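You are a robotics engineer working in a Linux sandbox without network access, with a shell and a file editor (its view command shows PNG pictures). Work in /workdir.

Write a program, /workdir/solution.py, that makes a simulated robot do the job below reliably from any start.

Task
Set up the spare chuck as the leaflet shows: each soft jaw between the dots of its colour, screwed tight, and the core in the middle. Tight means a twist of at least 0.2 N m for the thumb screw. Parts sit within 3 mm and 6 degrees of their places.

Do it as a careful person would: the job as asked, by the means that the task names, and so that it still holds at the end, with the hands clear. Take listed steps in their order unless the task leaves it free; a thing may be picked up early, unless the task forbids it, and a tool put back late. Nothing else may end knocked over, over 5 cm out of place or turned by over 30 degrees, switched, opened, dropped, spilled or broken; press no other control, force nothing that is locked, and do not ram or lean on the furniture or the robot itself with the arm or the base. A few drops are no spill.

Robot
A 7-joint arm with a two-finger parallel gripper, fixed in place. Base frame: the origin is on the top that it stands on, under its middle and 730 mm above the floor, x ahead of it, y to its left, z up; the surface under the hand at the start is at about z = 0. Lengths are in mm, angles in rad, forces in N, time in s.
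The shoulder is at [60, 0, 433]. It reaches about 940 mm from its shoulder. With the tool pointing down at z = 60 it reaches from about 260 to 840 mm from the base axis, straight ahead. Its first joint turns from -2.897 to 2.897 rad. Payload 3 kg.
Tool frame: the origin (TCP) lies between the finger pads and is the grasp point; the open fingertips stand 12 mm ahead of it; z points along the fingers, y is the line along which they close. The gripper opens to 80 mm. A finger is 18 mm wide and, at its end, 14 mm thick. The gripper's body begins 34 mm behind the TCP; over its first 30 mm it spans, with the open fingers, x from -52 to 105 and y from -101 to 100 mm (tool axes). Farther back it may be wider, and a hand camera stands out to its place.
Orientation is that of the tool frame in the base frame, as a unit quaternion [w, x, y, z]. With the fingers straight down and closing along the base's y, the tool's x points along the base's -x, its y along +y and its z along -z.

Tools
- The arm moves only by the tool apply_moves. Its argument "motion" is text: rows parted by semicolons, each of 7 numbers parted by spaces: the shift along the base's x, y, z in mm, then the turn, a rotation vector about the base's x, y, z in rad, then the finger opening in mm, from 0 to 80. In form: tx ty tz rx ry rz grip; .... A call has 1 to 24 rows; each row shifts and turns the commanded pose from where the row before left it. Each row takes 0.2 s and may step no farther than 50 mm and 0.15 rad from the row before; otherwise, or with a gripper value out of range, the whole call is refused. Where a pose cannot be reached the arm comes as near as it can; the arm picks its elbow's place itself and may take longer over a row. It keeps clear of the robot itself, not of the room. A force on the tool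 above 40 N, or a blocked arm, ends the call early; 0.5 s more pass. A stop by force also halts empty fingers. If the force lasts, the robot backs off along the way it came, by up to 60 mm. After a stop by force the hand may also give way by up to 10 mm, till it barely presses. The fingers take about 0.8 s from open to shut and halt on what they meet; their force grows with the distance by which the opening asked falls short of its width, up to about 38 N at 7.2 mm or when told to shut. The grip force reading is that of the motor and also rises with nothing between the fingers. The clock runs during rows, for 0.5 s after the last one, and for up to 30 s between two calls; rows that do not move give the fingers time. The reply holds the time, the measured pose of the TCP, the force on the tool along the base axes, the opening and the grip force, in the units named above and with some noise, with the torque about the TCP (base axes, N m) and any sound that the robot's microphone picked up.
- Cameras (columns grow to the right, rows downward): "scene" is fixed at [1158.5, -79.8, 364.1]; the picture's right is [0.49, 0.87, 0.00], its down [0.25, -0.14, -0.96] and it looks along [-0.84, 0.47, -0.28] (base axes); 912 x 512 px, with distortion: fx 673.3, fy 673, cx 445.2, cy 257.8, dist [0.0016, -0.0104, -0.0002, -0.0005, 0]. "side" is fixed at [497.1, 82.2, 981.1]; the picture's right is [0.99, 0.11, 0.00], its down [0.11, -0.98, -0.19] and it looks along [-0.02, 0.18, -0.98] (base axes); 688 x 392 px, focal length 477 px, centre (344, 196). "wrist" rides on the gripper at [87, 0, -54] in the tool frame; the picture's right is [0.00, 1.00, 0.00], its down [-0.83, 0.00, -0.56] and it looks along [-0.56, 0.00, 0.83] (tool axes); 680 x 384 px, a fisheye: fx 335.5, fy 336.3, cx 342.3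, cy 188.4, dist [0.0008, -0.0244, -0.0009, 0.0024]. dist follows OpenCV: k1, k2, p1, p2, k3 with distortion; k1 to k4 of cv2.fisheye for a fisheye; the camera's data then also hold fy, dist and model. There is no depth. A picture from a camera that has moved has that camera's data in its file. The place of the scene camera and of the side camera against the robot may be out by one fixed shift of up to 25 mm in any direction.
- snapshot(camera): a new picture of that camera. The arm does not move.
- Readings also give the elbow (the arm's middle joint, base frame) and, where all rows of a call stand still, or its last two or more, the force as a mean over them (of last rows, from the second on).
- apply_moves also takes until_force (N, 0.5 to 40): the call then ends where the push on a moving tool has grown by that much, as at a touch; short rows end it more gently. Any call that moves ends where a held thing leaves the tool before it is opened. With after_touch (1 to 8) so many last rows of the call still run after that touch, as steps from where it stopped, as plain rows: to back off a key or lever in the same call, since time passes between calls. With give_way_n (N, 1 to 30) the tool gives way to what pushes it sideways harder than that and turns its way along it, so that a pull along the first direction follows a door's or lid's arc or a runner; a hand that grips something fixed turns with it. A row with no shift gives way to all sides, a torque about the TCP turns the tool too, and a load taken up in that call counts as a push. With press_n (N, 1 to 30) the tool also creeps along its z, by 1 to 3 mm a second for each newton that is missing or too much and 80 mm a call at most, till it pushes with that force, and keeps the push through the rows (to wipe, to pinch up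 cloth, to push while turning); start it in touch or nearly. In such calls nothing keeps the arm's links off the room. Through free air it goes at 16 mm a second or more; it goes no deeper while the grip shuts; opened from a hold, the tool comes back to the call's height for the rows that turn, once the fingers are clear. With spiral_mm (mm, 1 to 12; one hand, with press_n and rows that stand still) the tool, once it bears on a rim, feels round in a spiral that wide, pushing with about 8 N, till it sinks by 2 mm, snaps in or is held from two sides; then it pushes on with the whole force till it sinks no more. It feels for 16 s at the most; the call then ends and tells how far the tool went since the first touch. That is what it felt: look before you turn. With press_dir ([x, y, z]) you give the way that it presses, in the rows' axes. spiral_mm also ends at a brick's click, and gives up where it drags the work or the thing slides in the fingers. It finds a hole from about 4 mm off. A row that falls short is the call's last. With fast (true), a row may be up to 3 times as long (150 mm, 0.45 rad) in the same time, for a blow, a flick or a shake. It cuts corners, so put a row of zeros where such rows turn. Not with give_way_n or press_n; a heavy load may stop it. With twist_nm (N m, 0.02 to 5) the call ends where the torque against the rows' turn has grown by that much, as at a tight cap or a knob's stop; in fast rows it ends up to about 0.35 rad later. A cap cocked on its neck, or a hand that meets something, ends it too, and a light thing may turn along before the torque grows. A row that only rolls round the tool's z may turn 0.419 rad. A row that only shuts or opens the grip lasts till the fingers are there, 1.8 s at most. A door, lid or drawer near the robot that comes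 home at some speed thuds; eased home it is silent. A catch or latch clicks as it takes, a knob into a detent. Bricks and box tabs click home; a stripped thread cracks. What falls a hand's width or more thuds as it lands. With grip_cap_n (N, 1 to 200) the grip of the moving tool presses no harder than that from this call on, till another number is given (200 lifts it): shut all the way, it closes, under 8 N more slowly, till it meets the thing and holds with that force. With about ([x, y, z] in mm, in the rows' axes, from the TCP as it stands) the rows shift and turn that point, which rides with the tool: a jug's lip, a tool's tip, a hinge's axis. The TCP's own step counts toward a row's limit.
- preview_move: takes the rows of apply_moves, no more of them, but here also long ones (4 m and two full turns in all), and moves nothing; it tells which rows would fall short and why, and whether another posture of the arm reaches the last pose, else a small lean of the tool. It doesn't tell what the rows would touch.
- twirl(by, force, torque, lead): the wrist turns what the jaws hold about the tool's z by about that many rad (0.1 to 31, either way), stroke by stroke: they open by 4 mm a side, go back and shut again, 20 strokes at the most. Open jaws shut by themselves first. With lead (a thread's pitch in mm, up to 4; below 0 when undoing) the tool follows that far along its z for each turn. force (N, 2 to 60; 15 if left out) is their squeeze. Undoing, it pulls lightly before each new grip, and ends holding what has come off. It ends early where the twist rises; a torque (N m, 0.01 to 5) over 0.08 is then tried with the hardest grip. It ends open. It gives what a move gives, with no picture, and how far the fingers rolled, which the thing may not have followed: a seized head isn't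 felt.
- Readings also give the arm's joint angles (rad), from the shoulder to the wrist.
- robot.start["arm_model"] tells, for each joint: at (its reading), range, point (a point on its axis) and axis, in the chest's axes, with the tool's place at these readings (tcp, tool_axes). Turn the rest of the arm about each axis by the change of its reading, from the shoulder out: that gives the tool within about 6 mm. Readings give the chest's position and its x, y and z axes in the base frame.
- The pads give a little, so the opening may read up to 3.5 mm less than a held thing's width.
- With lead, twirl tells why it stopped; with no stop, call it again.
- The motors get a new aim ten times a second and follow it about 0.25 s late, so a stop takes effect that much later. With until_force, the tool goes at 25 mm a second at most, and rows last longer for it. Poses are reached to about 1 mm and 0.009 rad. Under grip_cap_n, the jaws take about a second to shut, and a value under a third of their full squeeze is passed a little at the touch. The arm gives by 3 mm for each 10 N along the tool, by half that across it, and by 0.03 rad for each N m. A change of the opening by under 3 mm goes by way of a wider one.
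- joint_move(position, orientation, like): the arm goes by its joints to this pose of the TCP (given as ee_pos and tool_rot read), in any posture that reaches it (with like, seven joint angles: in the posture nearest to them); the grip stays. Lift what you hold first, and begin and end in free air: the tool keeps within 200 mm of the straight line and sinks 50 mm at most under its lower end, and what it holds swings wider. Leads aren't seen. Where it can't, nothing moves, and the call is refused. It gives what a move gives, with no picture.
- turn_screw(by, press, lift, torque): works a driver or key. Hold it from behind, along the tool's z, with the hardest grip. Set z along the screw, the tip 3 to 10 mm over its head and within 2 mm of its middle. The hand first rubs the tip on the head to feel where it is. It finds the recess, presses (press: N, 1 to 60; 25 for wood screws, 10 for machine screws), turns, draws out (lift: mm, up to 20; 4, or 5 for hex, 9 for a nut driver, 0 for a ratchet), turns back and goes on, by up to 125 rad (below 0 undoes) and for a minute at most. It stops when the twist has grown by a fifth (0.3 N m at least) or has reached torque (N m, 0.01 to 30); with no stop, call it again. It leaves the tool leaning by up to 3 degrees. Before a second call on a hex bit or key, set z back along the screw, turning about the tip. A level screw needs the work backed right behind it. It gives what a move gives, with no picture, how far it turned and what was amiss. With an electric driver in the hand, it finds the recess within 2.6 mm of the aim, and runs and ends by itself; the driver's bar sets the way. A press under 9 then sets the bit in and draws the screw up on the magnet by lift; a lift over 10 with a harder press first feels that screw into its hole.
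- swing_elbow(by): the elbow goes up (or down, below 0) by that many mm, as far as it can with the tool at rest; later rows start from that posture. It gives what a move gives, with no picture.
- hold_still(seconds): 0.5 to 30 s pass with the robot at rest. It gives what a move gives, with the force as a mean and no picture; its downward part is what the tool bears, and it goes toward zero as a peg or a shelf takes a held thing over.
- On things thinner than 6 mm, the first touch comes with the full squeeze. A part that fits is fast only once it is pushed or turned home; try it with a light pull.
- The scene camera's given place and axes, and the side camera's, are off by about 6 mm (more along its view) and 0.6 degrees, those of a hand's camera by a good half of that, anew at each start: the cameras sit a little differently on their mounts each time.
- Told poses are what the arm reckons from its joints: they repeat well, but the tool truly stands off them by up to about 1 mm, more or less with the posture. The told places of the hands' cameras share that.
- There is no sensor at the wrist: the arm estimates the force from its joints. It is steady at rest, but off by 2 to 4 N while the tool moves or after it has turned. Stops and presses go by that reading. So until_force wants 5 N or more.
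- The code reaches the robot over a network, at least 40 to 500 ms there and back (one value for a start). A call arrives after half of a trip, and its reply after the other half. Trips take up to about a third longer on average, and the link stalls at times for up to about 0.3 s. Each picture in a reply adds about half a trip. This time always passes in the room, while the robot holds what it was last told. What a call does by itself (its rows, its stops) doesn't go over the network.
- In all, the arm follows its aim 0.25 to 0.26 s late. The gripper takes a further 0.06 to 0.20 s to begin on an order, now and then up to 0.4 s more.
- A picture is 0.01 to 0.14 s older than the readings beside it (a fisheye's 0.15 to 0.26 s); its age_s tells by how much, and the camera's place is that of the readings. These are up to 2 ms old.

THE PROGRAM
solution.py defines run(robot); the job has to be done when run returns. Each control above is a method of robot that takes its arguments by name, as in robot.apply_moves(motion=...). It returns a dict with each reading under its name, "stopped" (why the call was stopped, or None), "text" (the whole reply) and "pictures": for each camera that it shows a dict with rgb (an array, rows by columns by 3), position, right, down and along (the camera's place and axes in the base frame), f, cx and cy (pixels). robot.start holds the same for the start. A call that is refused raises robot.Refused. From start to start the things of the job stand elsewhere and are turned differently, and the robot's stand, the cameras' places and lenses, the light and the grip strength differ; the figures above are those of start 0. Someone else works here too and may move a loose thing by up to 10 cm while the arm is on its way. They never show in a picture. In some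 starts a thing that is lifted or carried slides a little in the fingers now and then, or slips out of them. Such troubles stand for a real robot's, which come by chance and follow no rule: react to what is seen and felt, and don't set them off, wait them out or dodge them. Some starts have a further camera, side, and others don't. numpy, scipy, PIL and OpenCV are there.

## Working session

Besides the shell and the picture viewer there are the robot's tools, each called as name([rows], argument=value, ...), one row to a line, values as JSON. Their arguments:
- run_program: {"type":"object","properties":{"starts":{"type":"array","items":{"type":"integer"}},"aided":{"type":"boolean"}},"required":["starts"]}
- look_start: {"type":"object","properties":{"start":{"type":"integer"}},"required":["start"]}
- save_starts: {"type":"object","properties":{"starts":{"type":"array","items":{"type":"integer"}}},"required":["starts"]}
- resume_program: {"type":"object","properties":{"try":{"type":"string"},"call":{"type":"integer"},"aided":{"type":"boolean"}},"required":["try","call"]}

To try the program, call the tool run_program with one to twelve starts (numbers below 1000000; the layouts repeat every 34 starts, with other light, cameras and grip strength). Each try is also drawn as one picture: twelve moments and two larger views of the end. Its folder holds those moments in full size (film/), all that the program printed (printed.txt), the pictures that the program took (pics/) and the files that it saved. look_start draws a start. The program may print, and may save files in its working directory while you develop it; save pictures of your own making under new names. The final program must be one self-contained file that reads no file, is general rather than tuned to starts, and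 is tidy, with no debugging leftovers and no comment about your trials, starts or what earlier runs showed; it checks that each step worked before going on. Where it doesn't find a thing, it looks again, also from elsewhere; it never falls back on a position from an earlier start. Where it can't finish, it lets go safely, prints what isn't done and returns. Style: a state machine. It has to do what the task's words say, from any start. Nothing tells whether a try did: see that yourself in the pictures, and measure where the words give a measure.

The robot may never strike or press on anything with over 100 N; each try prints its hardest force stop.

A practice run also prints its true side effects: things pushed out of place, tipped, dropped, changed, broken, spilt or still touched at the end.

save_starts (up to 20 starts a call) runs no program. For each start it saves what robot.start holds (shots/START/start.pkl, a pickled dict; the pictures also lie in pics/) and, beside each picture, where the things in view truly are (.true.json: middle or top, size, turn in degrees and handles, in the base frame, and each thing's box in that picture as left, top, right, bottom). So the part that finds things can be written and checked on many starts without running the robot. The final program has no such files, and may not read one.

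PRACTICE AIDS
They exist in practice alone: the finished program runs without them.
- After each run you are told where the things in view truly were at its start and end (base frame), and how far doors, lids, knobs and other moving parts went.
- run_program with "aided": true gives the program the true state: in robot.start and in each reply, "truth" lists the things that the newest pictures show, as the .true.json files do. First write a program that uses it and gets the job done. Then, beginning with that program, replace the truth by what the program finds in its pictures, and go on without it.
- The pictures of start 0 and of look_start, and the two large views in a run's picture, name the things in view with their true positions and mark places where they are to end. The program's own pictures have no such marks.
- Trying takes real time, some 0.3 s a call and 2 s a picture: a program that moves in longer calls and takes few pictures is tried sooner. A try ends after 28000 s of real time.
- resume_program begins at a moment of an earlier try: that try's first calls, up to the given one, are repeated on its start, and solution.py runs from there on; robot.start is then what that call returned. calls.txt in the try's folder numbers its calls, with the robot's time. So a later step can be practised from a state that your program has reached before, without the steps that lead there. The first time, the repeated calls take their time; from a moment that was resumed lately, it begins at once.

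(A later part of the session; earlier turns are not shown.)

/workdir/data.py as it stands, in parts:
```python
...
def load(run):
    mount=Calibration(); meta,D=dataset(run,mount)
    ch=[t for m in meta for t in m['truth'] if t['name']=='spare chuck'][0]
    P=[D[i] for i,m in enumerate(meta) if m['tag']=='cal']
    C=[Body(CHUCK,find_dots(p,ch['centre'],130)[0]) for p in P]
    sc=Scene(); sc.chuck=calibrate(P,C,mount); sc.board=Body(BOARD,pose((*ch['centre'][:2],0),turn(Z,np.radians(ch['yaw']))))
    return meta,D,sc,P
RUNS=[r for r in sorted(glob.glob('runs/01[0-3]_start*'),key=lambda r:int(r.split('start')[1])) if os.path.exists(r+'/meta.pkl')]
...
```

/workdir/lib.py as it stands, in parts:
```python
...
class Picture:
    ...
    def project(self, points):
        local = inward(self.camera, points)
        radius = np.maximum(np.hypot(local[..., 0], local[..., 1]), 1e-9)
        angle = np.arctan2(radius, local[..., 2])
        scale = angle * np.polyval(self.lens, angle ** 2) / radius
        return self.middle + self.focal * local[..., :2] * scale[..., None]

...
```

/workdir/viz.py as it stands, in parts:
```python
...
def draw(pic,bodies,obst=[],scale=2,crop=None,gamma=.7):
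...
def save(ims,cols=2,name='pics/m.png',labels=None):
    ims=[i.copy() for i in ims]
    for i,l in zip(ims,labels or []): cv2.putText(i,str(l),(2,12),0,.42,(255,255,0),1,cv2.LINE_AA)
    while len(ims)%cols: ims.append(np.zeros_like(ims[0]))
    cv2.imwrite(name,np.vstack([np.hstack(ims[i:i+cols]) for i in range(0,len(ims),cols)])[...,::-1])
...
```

```bash
cd /workdir && cat src/e_pictures.py src/f_parts.py
```

```text
# ---------------------------------------------------------------------------------------------
# Pictures
# ---------------------------------------------------------------------------------------------

def sample(image, pixels):
    """Bilinear values of an image at pixels (column, row) of any shape."""
    flat = pixels.reshape(-1, 2).astype(np.float32)
    rows = np.resize(flat, (len(flat) // 256 + 1, 256, 2))
    values = cv2.remap(image, rows, None, cv2.INTER_LINEAR, borderMode=cv2.BORDER_REPLICATE)
    return values.reshape((-1,) + image.shape[2:])[:len(flat)].reshape(pixels.shape[:-1] + image.shape[2:])


# Colours as stretches between two points of (log red / green, log blue / green), with grey at zero.
PALETTE = {"red": ((0.65, -0.03), (1.25, -0.12)), "blue": ((-0.2, 0.44), (-0.55, 0.7)),
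           "yellow": ((0.1, -0.6), (0.22, -1.35)), "copper": ((0.34, -0.33), (0.6, -0.56)),
           "grey": ((0.02, -0.02), (-0.06, 0.02)), "board": ((-0.24, 0.07), (-0.29, 0.1)),
           "mat": ((-0.35, -0.19), (-0.41, -0.21)), "wood": ((0.16, -0.25), (0.2, -0.34))}


def chroma(tone):
    return tone[..., [0, 2]] - tone[..., [1]]


def ramp(value, start, end):
    return np.clip((value - start) / (end - start), 0, 1)


@dataclass
class Calibration:
    """What all pictures share: the camera's error in its own frame, and the chroma that grey has."""
    mount: np.ndarray = field(default_factory=pose)
    grey: np.ndarray = field(default_factory=lambda: np.zeros(2, np.float32))


@dataclass
class Outline:
    """A body's visible edge points and their tangents in its own frame; their pixels and normals in a picture."""
    points: np.ndarray
    tangents: np.ndarray
    pixels: np.ndarray
    normals: np.ndarray


class Picture:
    """A picture of the wrist camera."""

    def __init__(self, data, calibration, hand):
        axes = Rotation.from_matrix(np.c_[data["right"], data["down"], data["along"]]).as_matrix()
        self.told, self.calibration, self.hand = pose(data["position"], axes), calibration, hand
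        self.focal, self.middle = np.array([data["f"], data["fy"]]), np.array([data["cx"], data["cy"]])
        self.lens = np.r_[np.asarray(data["dist"])[::-1], 1]
        self.rgb = data["rgb"].astype(np.float32)
        self.size = np.array(self.rgb.shape[1::-1])
        smooth, level = (cv2.GaussianBlur(self.rgb, (0, 0), blur) + 12 for blur in (0.9, 5))
        self.tone = np.log(smooth)
        dx, dy = (cv2.Sobel(smooth, -1, *order, scale=1 / 8) / level for order in ((1, 0), (0, 1)))
        self.tensor = np.dstack([(dx * dx).mean(2), (dx * dy).mean(2), (dy * dy).mean(2)])

    @cached_property
    def colours(self):
        """For each colour of the parts, how likely each pixel is to have it."""
        tint = cv2.GaussianBlur(chroma(self.tone), (0, 0), 0.8) - self.calibration.grey
        gaps = []
        for start, end in np.float32(list(PALETTE.values())):
            share = np.clip((tint - start) @ (end - start) / np.sum((end - start) ** 2), 0, 1)
            gaps.append(np.sum((tint - start - share[..., None] * (end - start)) ** 2, -1))
        odds = np.exp((np.min(gaps, 0) - gaps) / 0.012)
        colours = dict(zip(PALETTE, odds / odds.sum(0)))
        light = self.tone.mean(2)
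        around = cv2.medianBlur(np.uint8(40 * light[::4, ::4]), 31)
        light = light - cv2.resize(around.astype(np.float32) / 40, tuple(self.size))
        colours["steel"] = colours["grey"] * ramp(light, -0.55, -0.15)
        colours["black"] = colours["grey"] * ramp(light, 0.25, -0.15)
        return colours

    @property
    def camera(self):
        return self.told @ self.calibration.mount

    @property
    def eye(self):
        return self.camera[:3, 3]

    def project(self, points):
        local = inward(self.camera, points)
        radius = np.maximum(np.hypot(local[..., 0], local[..., 1]), 1e-9)
        angle = np.arctan2(radius, local[..., 2])
        scale = angle * np.polyval(self.lens, angle ** 2) / radius
        return self.middle + self.focal * local[..., :2] * scale[..., None]

    def frames(self, points):
        """Which points fall on the lit part of the picture."""
        pixels = self.project(points)
        return (np.all((pixels > 4) & (pixels < self.size - 5), -1)
                & (np.linalg.norm((pixels - self.middle) / self.focal, axis=-1) < 0.98))

    def scale_at(self, point):
        """mm to a pixel."""
        return np.linalg.norm(point - self.eye) / self.focal[0]

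    def contrast(self, pixels, normals):
        """By how much the picture changes more across an edge than along it."""
        xx, xy, yy = np.moveaxis(sample(self.tensor, pixels), -1, 0)
        across = xx * normals[..., 0] ** 2 + 2 * xy * normals[..., 0] * normals[..., 1] + yy * normals[..., 1] ** 2
        return np.sqrt(np.maximum(across, 0)) - np.sqrt(np.maximum(xx + yy - across, 0))


class View:
    """A picture, with the bodies that may stand between the camera and the things round a point."""

    def __init__(self, picture, obstacles=(), point=None):
        self.picture, self.blockers = picture, picture.hand + list(obstacles)
        if point is not None:
            cloud = point + grid(*[np.linspace(-32, 32, 7)] * 2, (-20, 20))
            self.blockers = [body for body in self.blockers if body.hides(picture.eye, cloud).any()]

    def shows(self, points):
        shown = self.picture.frames(points)
        for body in self.blockers:
            shown = shown & ~body.hides(self.picture.eye, points)
        return shown

    def outline(self, body):
        picture = self.picture
        points, tangents = body.shape.edges(inward(body.pose, picture.eye), 4 * picture.scale_at(body.position))
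        shown = self.shows(outward(body.pose, points))
        points, tangents = points[shown], tangents[shown]
        pixels, ahead = picture.project(outward(body.pose, np.stack([points, points + 0.1 * tangents])))
        return Outline(points, tangents, pixels, unit(ahead - pixels)[:, ::-1] * (1, -1))


@dataclass
class Matches:
    """Edge points of a body, and where a picture shows each of them."""
    picture: Picture
    points: np.ndarray
    pixels: np.ndarray
    normals: np.ndarray
    weights: np.ndarray

    def misses(self, frame):
        return ((self.picture.project(outward(frame, self.points)) - self.pixels) * self.normals).sum(1)


def match_edges(view, body, reach):
    """Look across each edge of a body, up to reach pixels far, for the edge in the picture."""
    picture, outline = view.picture, view.outline(body)
    points, pixels, normals = outline.points, outline.pixels, outline.normals
    steps = np.arange(-reach, reach + 0.1, 0.5)
    contrast = picture.contrast(pixels[:, None] + steps[:, None] * normals[:, None], normals[:, None])
    before, middle, after = contrast[:, :-2], contrast[:, 1:-1], contrast[:, 2:]
    merit = np.where((middle >= before) & (middle > after), middle, 0) * np.exp(-(steps[1:-1] / reach) ** 2)
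    rows, best = np.arange(len(points)), merit.argmax(1)
    before, middle, after = before[rows, best], middle[rows, best], after[rows, best]
    offset = steps[best + 1] + 0.25 * np.clip((after - before) / np.maximum(2 * middle - before - after, 1e-9), -1, 1)
    weights = np.clip(merit[rows, best] / 0.05 - 0.15, 0, 1)
    return Matches(picture, points, pixels + offset[:, None] * normals, normals, weights)


def close_in(matches, frame_for, unknown, tolerance):
    """Robust Gauss-Newton steps on unknowns that are expected to lie within about 1 of zero."""
    def misses(trial):
        frame = frame_for(trial)
        return np.concatenate([match.misses(frame) for match in matches])

    trust = np.concatenate([match.weights * min(1, 25 / (match.weights.sum() + 1)) for match in matches])
    basis = np.eye(len(unknown))
    for _ in range(3):
        miss = misses(unknown)
        slopes = np.array([misses(unknown + 1e-3 * step) - miss for step in basis]) * 1e3
        weighted = slopes * trust / (1 + (miss / tolerance) ** 2)
        unknown = unknown - np.linalg.solve(weighted @ slopes.T + basis, weighted @ miss + unknown)
    return unknown


def fit_edges(body, views, freedom, reaches=(4, 2.5, 2)):
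    """Move a body till its edges lie on those in the pictures.

    The rows of freedom are the ways it may move (shift and turn), each as long as it is likely to.
    """
    start, unknown = body.pose, np.zeros(len(freedom))

    def frame_for(trial):
        return nudged(start, trial @ freedom)

    for reach in reaches:
        matches = [match_edges(view, body, reach) for view in views]
        unknown = close_in(matches, frame_for, unknown, 0.35 * reach)
        body = replace(body, pose=frame_for(unknown))
    return body


def share_met(body, views):
    """The share of a body's visible edge points that lie on an edge in the pictures."""
    matches = [match_edges(view, body, 2.5) for view in views]
    met = np.concatenate([(match.weights > 0.15) & (np.abs(match.misses(body.pose)) < 1) for match in matches])
    return met.sum() / (len(met) + 5)


def on_the_level(shift, twist):
    return np.diag([shift, shift, 0, 0, 0, twist])[[0, 1, 5]]


# ---------------------------------------------------------------------------------------------
# Finding the chuck and calibrating the camera on it
# ---------------------------------------------------------------------------------------------

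DOT_TINTS = {"red": (1, -0.5, -0.5), "yellow": (0.4, 0.4, -0.8), "blue": (-0.6, -0.4, 1)}


def find_dots(picture, around, reach):
    """The chuck's pose that best explains the coloured dots in a square of the bench, and how well (0 to 6)."""
    cell = 2.0 if reach > 200 else 1.0
    steps = np.arange(-reach, reach, cell)
    plane = (grid(steps, steps, [0]) + (*around[:2], CHUCK_FACE)).reshape(len(steps), len(steps), 3)
    tone, framed = sample(picture.tone, picture.project(plane)), picture.frames(plane)
    spot = cv2.GaussianBlur(tone, (0, 0), 2.5 / cell)
    ring = np.round(circle(11 / cell, (0, 0, 0), 8)[0][:, :2]).astype(int)
    maps, places = {}, []
    for colour, tint in DOT_TINTS.items():
        shade = spot @ np.float32(tint)
        surround = np.sort([np.roll(shade, step, (0, 1)) for step in ring], axis=0)[-2]
        maps[colour] = np.clip(shade - surround, 0, None) * framed
        peaks = np.where(maps[colour] == cv2.dilate(maps[colour], np.ones((7, 7))), maps[colour], 0)
        for peak in plane.reshape(-1, 3)[np.argsort(-peaks.ravel())[:25]]:
            turns = turn(Z, np.arange(120) * np.pi / 60)
            places += [pose((peak - turns @ dot) * (1, 1, 0), turns) for dot in DOTS[colour]]
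    places = np.concatenate(places)
    score = sum(np.tanh(sample(maps[colour], (outward(places, dots) - plane[0, 0])[..., 1::-1] / cell) / 0.25).sum(1)
                for colour, dots in DOTS.items())
    return places[score.argmax()], score.max()


def calibrate(pictures, chucks, calibration):
    """Fit the chuck's pose, and the calibration in place, to pictures with a rough chuck each."""
    views = [View(picture) for picture in pictures]
    chucks = [fit_edges(chuck, [view], on_the_level(5, 0.05)) for view, chuck in zip(views, chucks)]
    start, unknown = chucks[0].pose, np.zeros(9)

    def frame_for(trial):
        calibration.mount = nudged(pose(), trial[3:] * np.repeat([3, 0.004], 3))
        return nudged(start, trial[:3] @ on_the_level(20, 0.1))

    for reach, tolerance in ((4, 20), (4, 2), (3, 1), (2, 0.7), (2, 0.7)):
        matches = [match_edges(view, chuck, reach) for view, chuck in zip(views, chucks)]
        unknown = close_in(matches, frame_for, unknown, tolerance)
        chucks = [Body(CHUCK, frame_for(unknown))] * len(pictures)
    face = outward(chucks[0].pose, circle(16, CHUCK_FACE * Z, 12)[0])
    tones = np.concatenate([sample(picture.tone, picture.project(face)) for picture in pictures])
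    calibration.grey = np.median(chroma(tones[tones.max(1) <= np.percentile(tones.max(1), 70)]), 0)
    return chucks[0]


# ---------------------------------------------------------------------------------------------
# Finding the parts
# ---------------------------------------------------------------------------------------------

SPOT_SIZES = {"copper": 16, "red": 13, "blue": 13, "yellow": 11, "black": 10, "steel": 6}    # large parts first
WORK_AREA = Box((-480, 480), (-260, 230), (-50, 200))     # in the board's frame
FARTHEST_SIGHT = 450
LOW_FLOORS, CHUCK_FLOORS = (0, BOARD_TOP), (CHUCK_FACE, MASTER_TOP, JAW_TOP)


@dataclass
class Sighting:
    part: Part
    quality: float      # how well the pictures agree with the part's edges and colour, up to 1
    support: float      # the same summed along the edges; it decides between rivals


def merits(part, view, shifts=np.zeros((1, 3))):
    """For each shift of a part and each of its edge points, how well the picture agrees."""
    picture, outline = view.picture, view.outline(part)
    if not len(outline.points):
        return np.zeros((len(shifts), 0))
    eye = inward(part.pose, picture.eye)
    side = unit(np.cross(outline.tangents, outline.points - eye)) * max(2.2 * picture.scale_at(part.position), 1.5)
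    probes = outline.points + np.stack([side, -side])
    inside = part.shape.hides(eye, eye + 2 * (probes - eye))
    moves = picture.project(part.position + shifts) - picture.project(part.position)
    tint = sample(picture.colours[part.kind.colour], picture.project(outward(part.pose, probes)) + moves[:, None, None])
    edge = np.tanh(np.maximum(picture.contrast(outline.pixels + moves[:, None], outline.normals), 0) / 0.03)
    colour = np.where(inside.all(0), tint.max(1), (tint * np.where(inside, 1, -1)).sum(1))
    return (edge + colour) / 2


def appraise(part, views):
    points = [merits(part, view)[0] for view in views]
    lengths = [4 * view.picture.scale_at(part.position) for view in views]
    support = np.mean([(merit - 0.4).sum() * length for merit, length in zip(points, lengths)])
    points = np.concatenate(points)
    return Sighting(part, points.sum() / (len(points) + 3), support)


def spots(picture, colour, scene):
    """Points on the lines of sight to part-sized spots of a colour."""
    size, steps = SPOT_SIZES[colour], np.arange(-380, 380, 2.0)
    plane = (grid(steps, steps, [30]) + picture.eye * (1, 1, 0)).reshape(len(steps), len(steps), 3)
    likely = sample(picture.colours[colour], picture.project(plane)) * picture.frames(plane)
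    likely = cv2.GaussianBlur(likely, (0, 0), size / 4)
    if colour in ("black", "steel"):
        ring = np.round(circle(size * 1.1, (0, 0, 0), 8)[0][:, :2]).astype(int)
        likely = likely - np.mean([np.roll(likely, step, (0, 1)) for step in ring], 0)
    points = plane[(likely > 0.3) & (likely == cv2.dilate(likely, np.ones((size + 1, size + 1))))]
    keep = WORK_AREA.distance(inward(scene.board.pose, points)) < 0
    keep &= np.linalg.norm(points - picture.eye, axis=1) < FARTHEST_SIGHT
    return points[keep & View(picture, [scene.stand, scene.leaflet]).shows(points)]


def resting_parts(kind, eye, spot, floors, scene):
    """For each way of resting and each floor, the part at all its yaws on the line of sight to a spot."""
    for rest in kind.rests:
        lowest = (kind.shape.surface(4) @ rest[2]).min()
        middle = rest @ kind.showy
        upright = abs(rest[2, 2]) > 0.99
        count = 1 if upright and kind.is_round else 24 if kind.is_round else 6 if upright and kind is TENON else 12
        turns = turn(Z, np.arange(count) * np.pi / 12)
        for floor in floors:
            seen = eye + (spot - eye) * (floor - lowest + middle[2] - eye[2]) / (spot[2] - eye[2])
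            if scene.bears(seen, floor, 14):
                yield floor, seen, [Part(kind.shape, pose(seen - yaw @ middle, yaw @ rest), kind) for yaw in turns]


def has_colour(view, point, colour):
    """The most that a picture shows of a colour round a point."""
    return sample(view.picture.colours[colour], view.picture.project(circle(3, point, 6)[0])).max()


def recognise(kinds, spot, picture, pictures, floors, scene, obstacles):
    """The sighting that best explains a spot in one picture and agrees with the others, or None."""
    colour, first = kinds[0].colour, View(picture, obstacles, spot)
    views = [first] + [View(other, obstacles, spot) for other in pictures if other is not picture
                       and other.frames(spot) and np.linalg.norm(spot - other.eye) < FARTHEST_SIGHT]
    offsets = np.arange(-6, 7) * max(1.5 * picture.scale_at(spot), SPOT_SIZES[colour] / 7)
    shifts, rough = grid(offsets, offsets, [0]), []
    for kind in kinds:
        for floor, seen, parts in resting_parts(kind, picture.eye, spot, floors, scene):
            if not first.shows(seen) or np.mean([has_colour(view, seen, colour) for view in views
                                                 if view.shows(seen)]) < 0.45:
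                continue
            scores = np.array([(merits(part, first, shifts) - 0.25).sum(1) for part in parts])
            best, shift = np.unravel_index(scores.argmax(), scores.shape)
            rough.append((scores.max(), floor, replace(parts[best], pose=shifted(parts[best].pose, shifts[shift]))))
    rough.sort(key=lambda entry: -entry[0])
    sightings = []
    for score, floor, part in rough[:5]:
        if score > max(0.5 * rough[0][0], 2):
            part = fit_edges(part, views, on_the_level(4, 0.15), (5, 3, 2))
            if scene.bears(part.position, floor, 5):
                sightings += [appraise(twin, views) for twin in look_alikes(part)]
    return max(sightings, key=lambda sighting: sighting.support, default=None)


def look_alikes(part):
    """A part and, for a jaw, the poses that differ from it by the places of its holes alone."""
    turns = [np.eye(3)] + ([turn(axis, np.pi) for axis in (X, Y, Z)] if part.shape is JAW_SHAPE else [])
    return [replace(part, pose=part.pose @ pose(rotation=rotation)) for rotation in turns]


def find_parts(pictures, kinds, scene, floors=LOW_FLOORS, near=None, least=0.42):
    """Sightings of loose parts of these kinds, anywhere in the pictures or within near = (point, radius)."""
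    found, fitted = [], [scene.fitted(seat) for seat in scene.seats if seat.filled]
    for colour in SPOT_SIZES:
        wanted = [kind for kind in kinds if kind.colour == colour]
        clues = [(spot, picture) for picture in pictures if wanted for spot in spots(picture, colour, scene)]
        for spot, picture in sorted(clues, key=lambda clue: np.linalg.norm(clue[0] - clue[1].eye)):
            beyond = picture.eye + 2 * (spot - picture.eye)
            known = fitted + [sighting.part for sighting in found]
            if near and np.linalg.norm(np.cross(near[0] - picture.eye, unit(spot - picture.eye))) > near[1]:
                continue
            if any(part.kind.colour == colour and part.hides(picture.eye, beyond) for part in known):
                continue
            obstacles = [scene.stand, scene.board, scene.chuck] + known
            sighting = recognise(wanted, spot, picture, pictures, floors, scene, obstacles)
            if sighting and sighting.quality > least:
                skin = outward(sighting.part.pose, sighting.part.shape.surface(6))
                if all(body.distance(skin).min() > -3 for body in known + [scene.chuck]):
                    found.append(sighting)
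    return found
```

```bash
cd /workdir && cat collect.py viz.py data.py t6.py tools_truth.py
```

```text
import pickle
def run(robot):
    arm=Arm(robot); scene=Scene(); plan=Planner(arm,scene); mount=Calibration(); meta=[]; f=open('log.txt','w'); truth={}
    np.set_printoptions(precision=2,suppress=True,linewidth=200)
    def log(*a): print(*a,file=f,flush=True)
    def snap(tag):
        o=robot.snapshot(camera='wrist'); d=o['pictures']['wrist']
        meta.append(dict(tag=tag,tool=arm.tool,width=arm.width,truth=o.get('truth'),cam={k:v for k,v in d.items() if k!='rgb'}))
        pickle.dump(meta,open('meta.pkl','wb'))
        for t in o.get('truth',[]):
            if 'centre' in t: truth[(t['name'],round(t['centre'][0]),round(t['centre'][1]))]=t
        return Picture(d,mount,hand_in_view(arm.tool,arm.width))
    def go(q):
        r=plan.route(q,hand_points(arm.width))
        for w in r:
            q0=arm.angles; arm.swing(w); log('swing',len(r),q0,w,'diff',arm.angles-w,arm.position-plan.kinematics.forward(w[None])[0][0,:3,3])
    def look(target,distance,tag,**k):
        for q in plan.viewpoints(target,distance,hand_points(arm.width),**k):
            try: go(q); return snap(tag)
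            except Setback as e: log('setback',e)
        log('no view',target)
    for az in (.3,-.7,1.2):
        t=pose(turn(Z,az)@(370,0,450)+(60,0,0),tool_rotation(az,.3)); q,ok=arm.kinematics.solve(t[None]); go(q[0]); p=snap('search')
        fr,s=find_dots(p,turn(Z,az)@(450,0,0),600); log('search',fr[:2,3],s); print('search',s)
        if s>4: break
    scene.chuck=Body(CHUCK,fr); scene.board=Body(BOARD,fr); P=[];C=[]
    az=np.arctan2(fr[1,3],fr[0,3]-60)
    for dh,sl,d,side in ((0,.2,280,0),(-1.4,.6,170,70),(0,.6,150,0),(1.4,0,170,-90),(2.6,.4,200,90)):
        p=look(scene.chuck.position+turn(Z,az+dh)@(0,side,63),d,'cal',slant=sl,heading=az+dh)
        if side==-90: arm.call('hold_still',seconds=.5); snap('again')
        fr,s=find_dots(p,scene.chuck.position,130); log('dots',fr[:2,3],s); P.append(p);C.append(Body(CHUCK,fr)); scene.chuck=C[-1]; scene.board=Body(BOARD,fr)
    scene.chuck=calibrate(P,C,mount); sh=share_met(scene.chuck,[View(p) for p in P]); scene.board=Body(BOARD,scene.chuck.pose); print(scene.chuck.position,mount.mount[:3,3],sh)
    todo=list(outward(scene.board.pose,grid((-330,-110,110,330),(-90,110),[20])))
    while todo:
        t=todo.pop(int(np.argmin([np.linalg.norm(t-arm.position) for t in todo]))); look(t,290,'survey')
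    arm.set_opening(44)
    todo=[t for k,t in truth.items() if not any(n in k[0] for n in('chuck','cloth'))]; print(len(todo))
    while todo:
        t=todo.pop(int(np.argmin([np.linalg.norm(t['centre']-arm.position) for t in todo])))
        look(np.array([*t['centre'][:2],max(t['foot_top_z'][1],9)+0.]),150,('close',t),slant=.2 if t['tilt']>30 else .6)
from lib import *
import pickle
np.set_printoptions(precision=2,suppress=True,linewidth=200)
def draw(pic,bodies,obst=[],scale=2,crop=None,gamma=.7):
    im=(255*np.clip(pic.rgb/max(np.percentile(pic.rgb,99),60),0,1)**gamma).astype(np.uint8)
    im=cv2.resize(im,None,fx=scale,fy=scale,interpolation=cv2.INTER_CUBIC)
    for b in bodies:
        px=View(pic,[o for o in obst if o is not b]).outline(b).pixels
        for p in px: cv2.circle(im,tuple(int(v) for v in np.round(((p+.5)*scale-.5)*8)),8,(0,255,0),-1,cv2.LINE_AA,3)
    if crop is not None:
        c,h=crop; c=np.round((c+.5)*scale).astype(int); h=int(h*scale)
        im=cv2.copyMakeBorder(im,h,h,h,h,cv2.BORDER_CONSTANT); c=np.clip(c,0,[im.shape[1]-2*h,im.shape[0]-2*h]); im=im[c[1]:c[1]+2*h,c[0]:c[0]+2*h]
    return np.ascontiguousarray(im)
def save(ims,cols=2,name='pics/m.png',labels=None):
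    ims=[i.copy() for i in ims]
    for i,l in zip(ims,labels or []): cv2.putText(i,str(l),(2,12),0,.42,(255,255,0),1,cv2.LINE_AA)
    while len(ims)%cols: ims.append(np.zeros_like(ims[0]))
    cv2.imwrite(name,np.vstack([np.hstack(ims[i:i+cols]) for i in range(0,len(ims),cols)])[...,::-1])
import glob
from PIL import Image
def dataset(run,mount):
    meta=pickle.load(open(f'{run}/meta.pkl','rb')); files=[f for f in sorted(glob.glob(f'{run}/pics/*_wrist.png'),key=lambda f:int(f.split('/')[-1].split('_')[0]))][1:]
    assert len(files)==len(meta),(len(files),len(meta))
    class L:
        def __len__(s): return len(meta)
        def __getitem__(s,i):
            m=meta[i]; p=Picture(dict(m['cam'],rgb=np.array(Image.open(files[i]).convert('RGB'))),mount,hand_in_view(m['tool'],m['width'])); p.meta=m; return p
    return meta,L()
def yaw(f): return np.degrees(np.arctan2(f[1,0],f[0,0]))
from viz import *
import os
KINDS={'depth stop':STOP,'tenon block':TENON,'thumb screw':SCREW,'round mould core':CORE,**{k.name:k for k in JAWS.values()}}
def load(run):
    mount=Calibration(); meta,D=dataset(run,mount)
    ch=[t for m in meta for t in m['truth'] if t['name']=='spare chuck'][0]
    P=[D[i] for i,m in enumerate(meta) if m['tag']=='cal']
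    C=[Body(CHUCK,find_dots(p,ch['centre'],130)[0]) for p in P]
    sc=Scene(); sc.chuck=calibrate(P,C,mount); sc.board=Body(BOARD,pose((*ch['centre'][:2],0),turn(Z,np.radians(ch['yaw']))))
    return meta,D,sc,P
RUNS=[r for r in sorted(glob.glob('runs/01[0-3]_start*'),key=lambda r:int(r.split('start')[1])) if os.path.exists(r+'/meta.pkl')]
def true_part(t):
    k=KINDS[t['name']]; R=turn(Z,np.radians(t['yaw'])); c=np.array(t['centre'])
    if t['tilt']>150: R=R@INVERTED
    elif t['tilt']>30: return None
    return Part(k.shape,pose(c,R),k)
def things(m): return [t for t in m['truth'] if t['name'] in KINDS]
from data import *
import time,sys
from multiprocessing import Pool
def one(run):
    meta,D,sc,P=load(run); out=[]; ims=[]
    idx=[i for i,m in enumerate(meta) if m['tag']=='survey']; pics=[D[i] for i in idx]
    T={(t['name'],*np.round(t['centre'][:2])):t for i in idx for t in things(meta[i])}; T=list(T.values())
    t0=time.time(); F=find_parts(pics,list(KINDS.values()),sc,least=.25); dt=time.time()-t0
    used=set()
    for f in F:
        c=[(np.linalg.norm(f.part.position[:2]-t['centre'][:2]),j) for j,t in enumerate(T) if KINDS[t['name']] is f.part.kind]
        d,j=min(c) if c else (99,0); t=T[j]; tilt=np.degrees(np.arccos(f.part.pose[2,2].clip(-1,1)))
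        dy=(yaw(f.part.pose)-t['yaw']+180)%360-180
        if f.part.kind is TENON: dy=(dy+45)%90-45
        if f.part.kind.is_round or t['tilt']>30: dy=0
        ok=d<4 and abs(tilt-t['tilt'])<10 and abs(dy)<8
        if d<12: used.add(j)
        out.append((ok,f.part.kind.name,d,dy,f.quality,f.support,tilt,inward(sc.board.pose,f.part.position)))
    return run,dt,out,[(t['name'],inward(sc.board.pose,np.array(t['centre'])),t['tilt']) for j,t in enumerate(T) if j not in used]
if __name__=='__main__':
    runs=[r for r in RUNS if len(sys.argv)<2 or r.split('start')[1] in sys.argv[1:]]; A=[]
    for run,dt,out,miss in Pool(2).map(one,runs):
        print(run[-7:],'%.1fs'%dt,sum(o[0] for o in out),'MISS' if miss else '',miss or '','; '.join('%s d%.0f y%.0f q%.2f s%.0f t%.0f %s'%(*o[1:-1],o[-1].round()) for o in out if not o[0] and (o[4]>.36 or o[2]<12))); A+=out
    for n in sorted({o[1] for o in A}):
        v=np.array([o[2:6] for o in A if o[0] and o[1]==n]); f=[o[4] for o in A if not o[0] and o[1]==n]
        print(n,len(v),'d',v[:,0].mean().round(2),v[:,0].max().round(1),'yaw',v[:,1].std().round(1),'q',np.sort(v[:,2])[:4],np.median(v[:,2]).round(2),'false',len(f),np.sort(f)[::-1][:4])
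import json,pickle,glob
def truth(s):
    out=[]
    for c in ['scene','side','wrist']:
        try: t=json.load(open(f'shots/{s}/pics/000_{c}.true.json'))['things']
        except: continue
        for x in t:
            if not any(x['name']==y['name'] and x.get('centre')==y.get('centre') for y in out): out.append(x)
    return out
if __name__=='__main__':
  names=set()
  for s in range(34):
    st=pickle.load(open(f'shots/{s}/start.pkl','rb'))
    print('==',s,st['ee_pos'],list(st['pictures'])[2:],st['pictures']['scene']['position'],st['pictures']['wrist']['f'])
    L=[]
    for x in sorted(truth(s),key=lambda x:x['name']):
        if 'size' not in x: print(x); continue
        names.add((x['name'],tuple(x['size'])))
        if x['name'] in('spare chuck','chuck leaflet') or x['tilt']!=0 : L.append(f"{x['name']} {x['centre']} {x['yaw']} t{x['tilt']}")
    print('    ','; '.join(L))
  print(names)
```

```bash
cd /workdir && export OMP_NUM_THREADS=1 OPENBLAS_NUM_THREADS=1 && cat > t7.py <<'E'
from data import *
import sys
run=[r for r in RUNS if r.endswith('start'+sys.argv[1])][0]
meta,D,sc,P=load(run)
idx=[i for i,m in enumerate(meta) if m['tag']=='survey']
save([draw(D[i],[],scale=1) for i in idx],cols=2)
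E
timeout 100 python3 t7.py 4
```

```text
(no output)
```

View /workdir/pics/m.png

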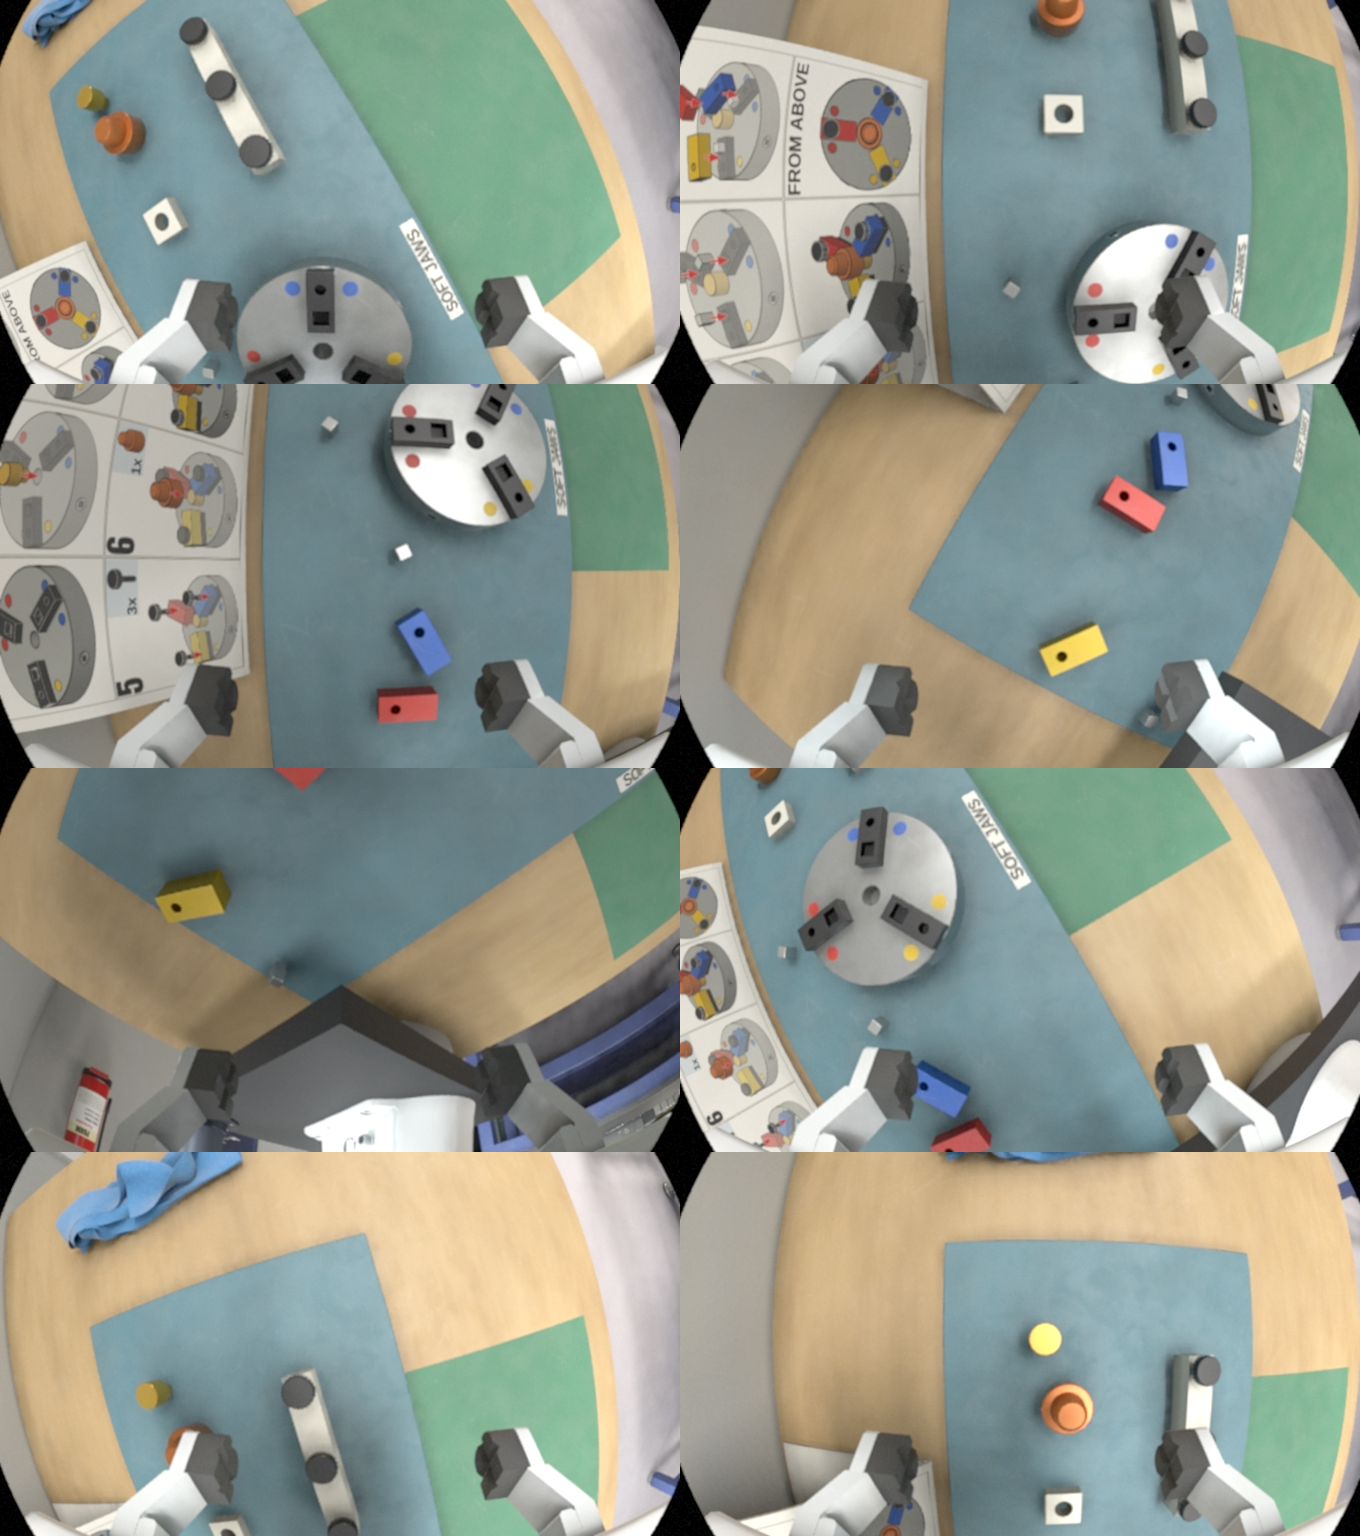

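```bash
cd /workdir && export OMP_NUM_THREADS=1 OPENBLAS_NUM_THREADS=1 && cat > t8.py <<'E'
from data import *
from multiprocessing import Pool
def one(run):
    meta,D,sc,P=load(run); ims=[]
    for i,m in enumerate(meta):
        if m['tag'][0]=='close' and m['tag'][1]['name']=='tenon block':
            t=m['tag'][1]; p=D[i]; c=np.array(t['centre'])
            ims.append((draw(p,[],scale=2,crop=(p.project(c),38)),run.split('start')[1]))
    return ims
A=sum(Pool(2).map(one,RUNS),[])
save([a[0] for a in A],cols=9,labels=[a[1] for a in A])
E
timeout 300 python3 t8.py
```

```text
(no output)
```

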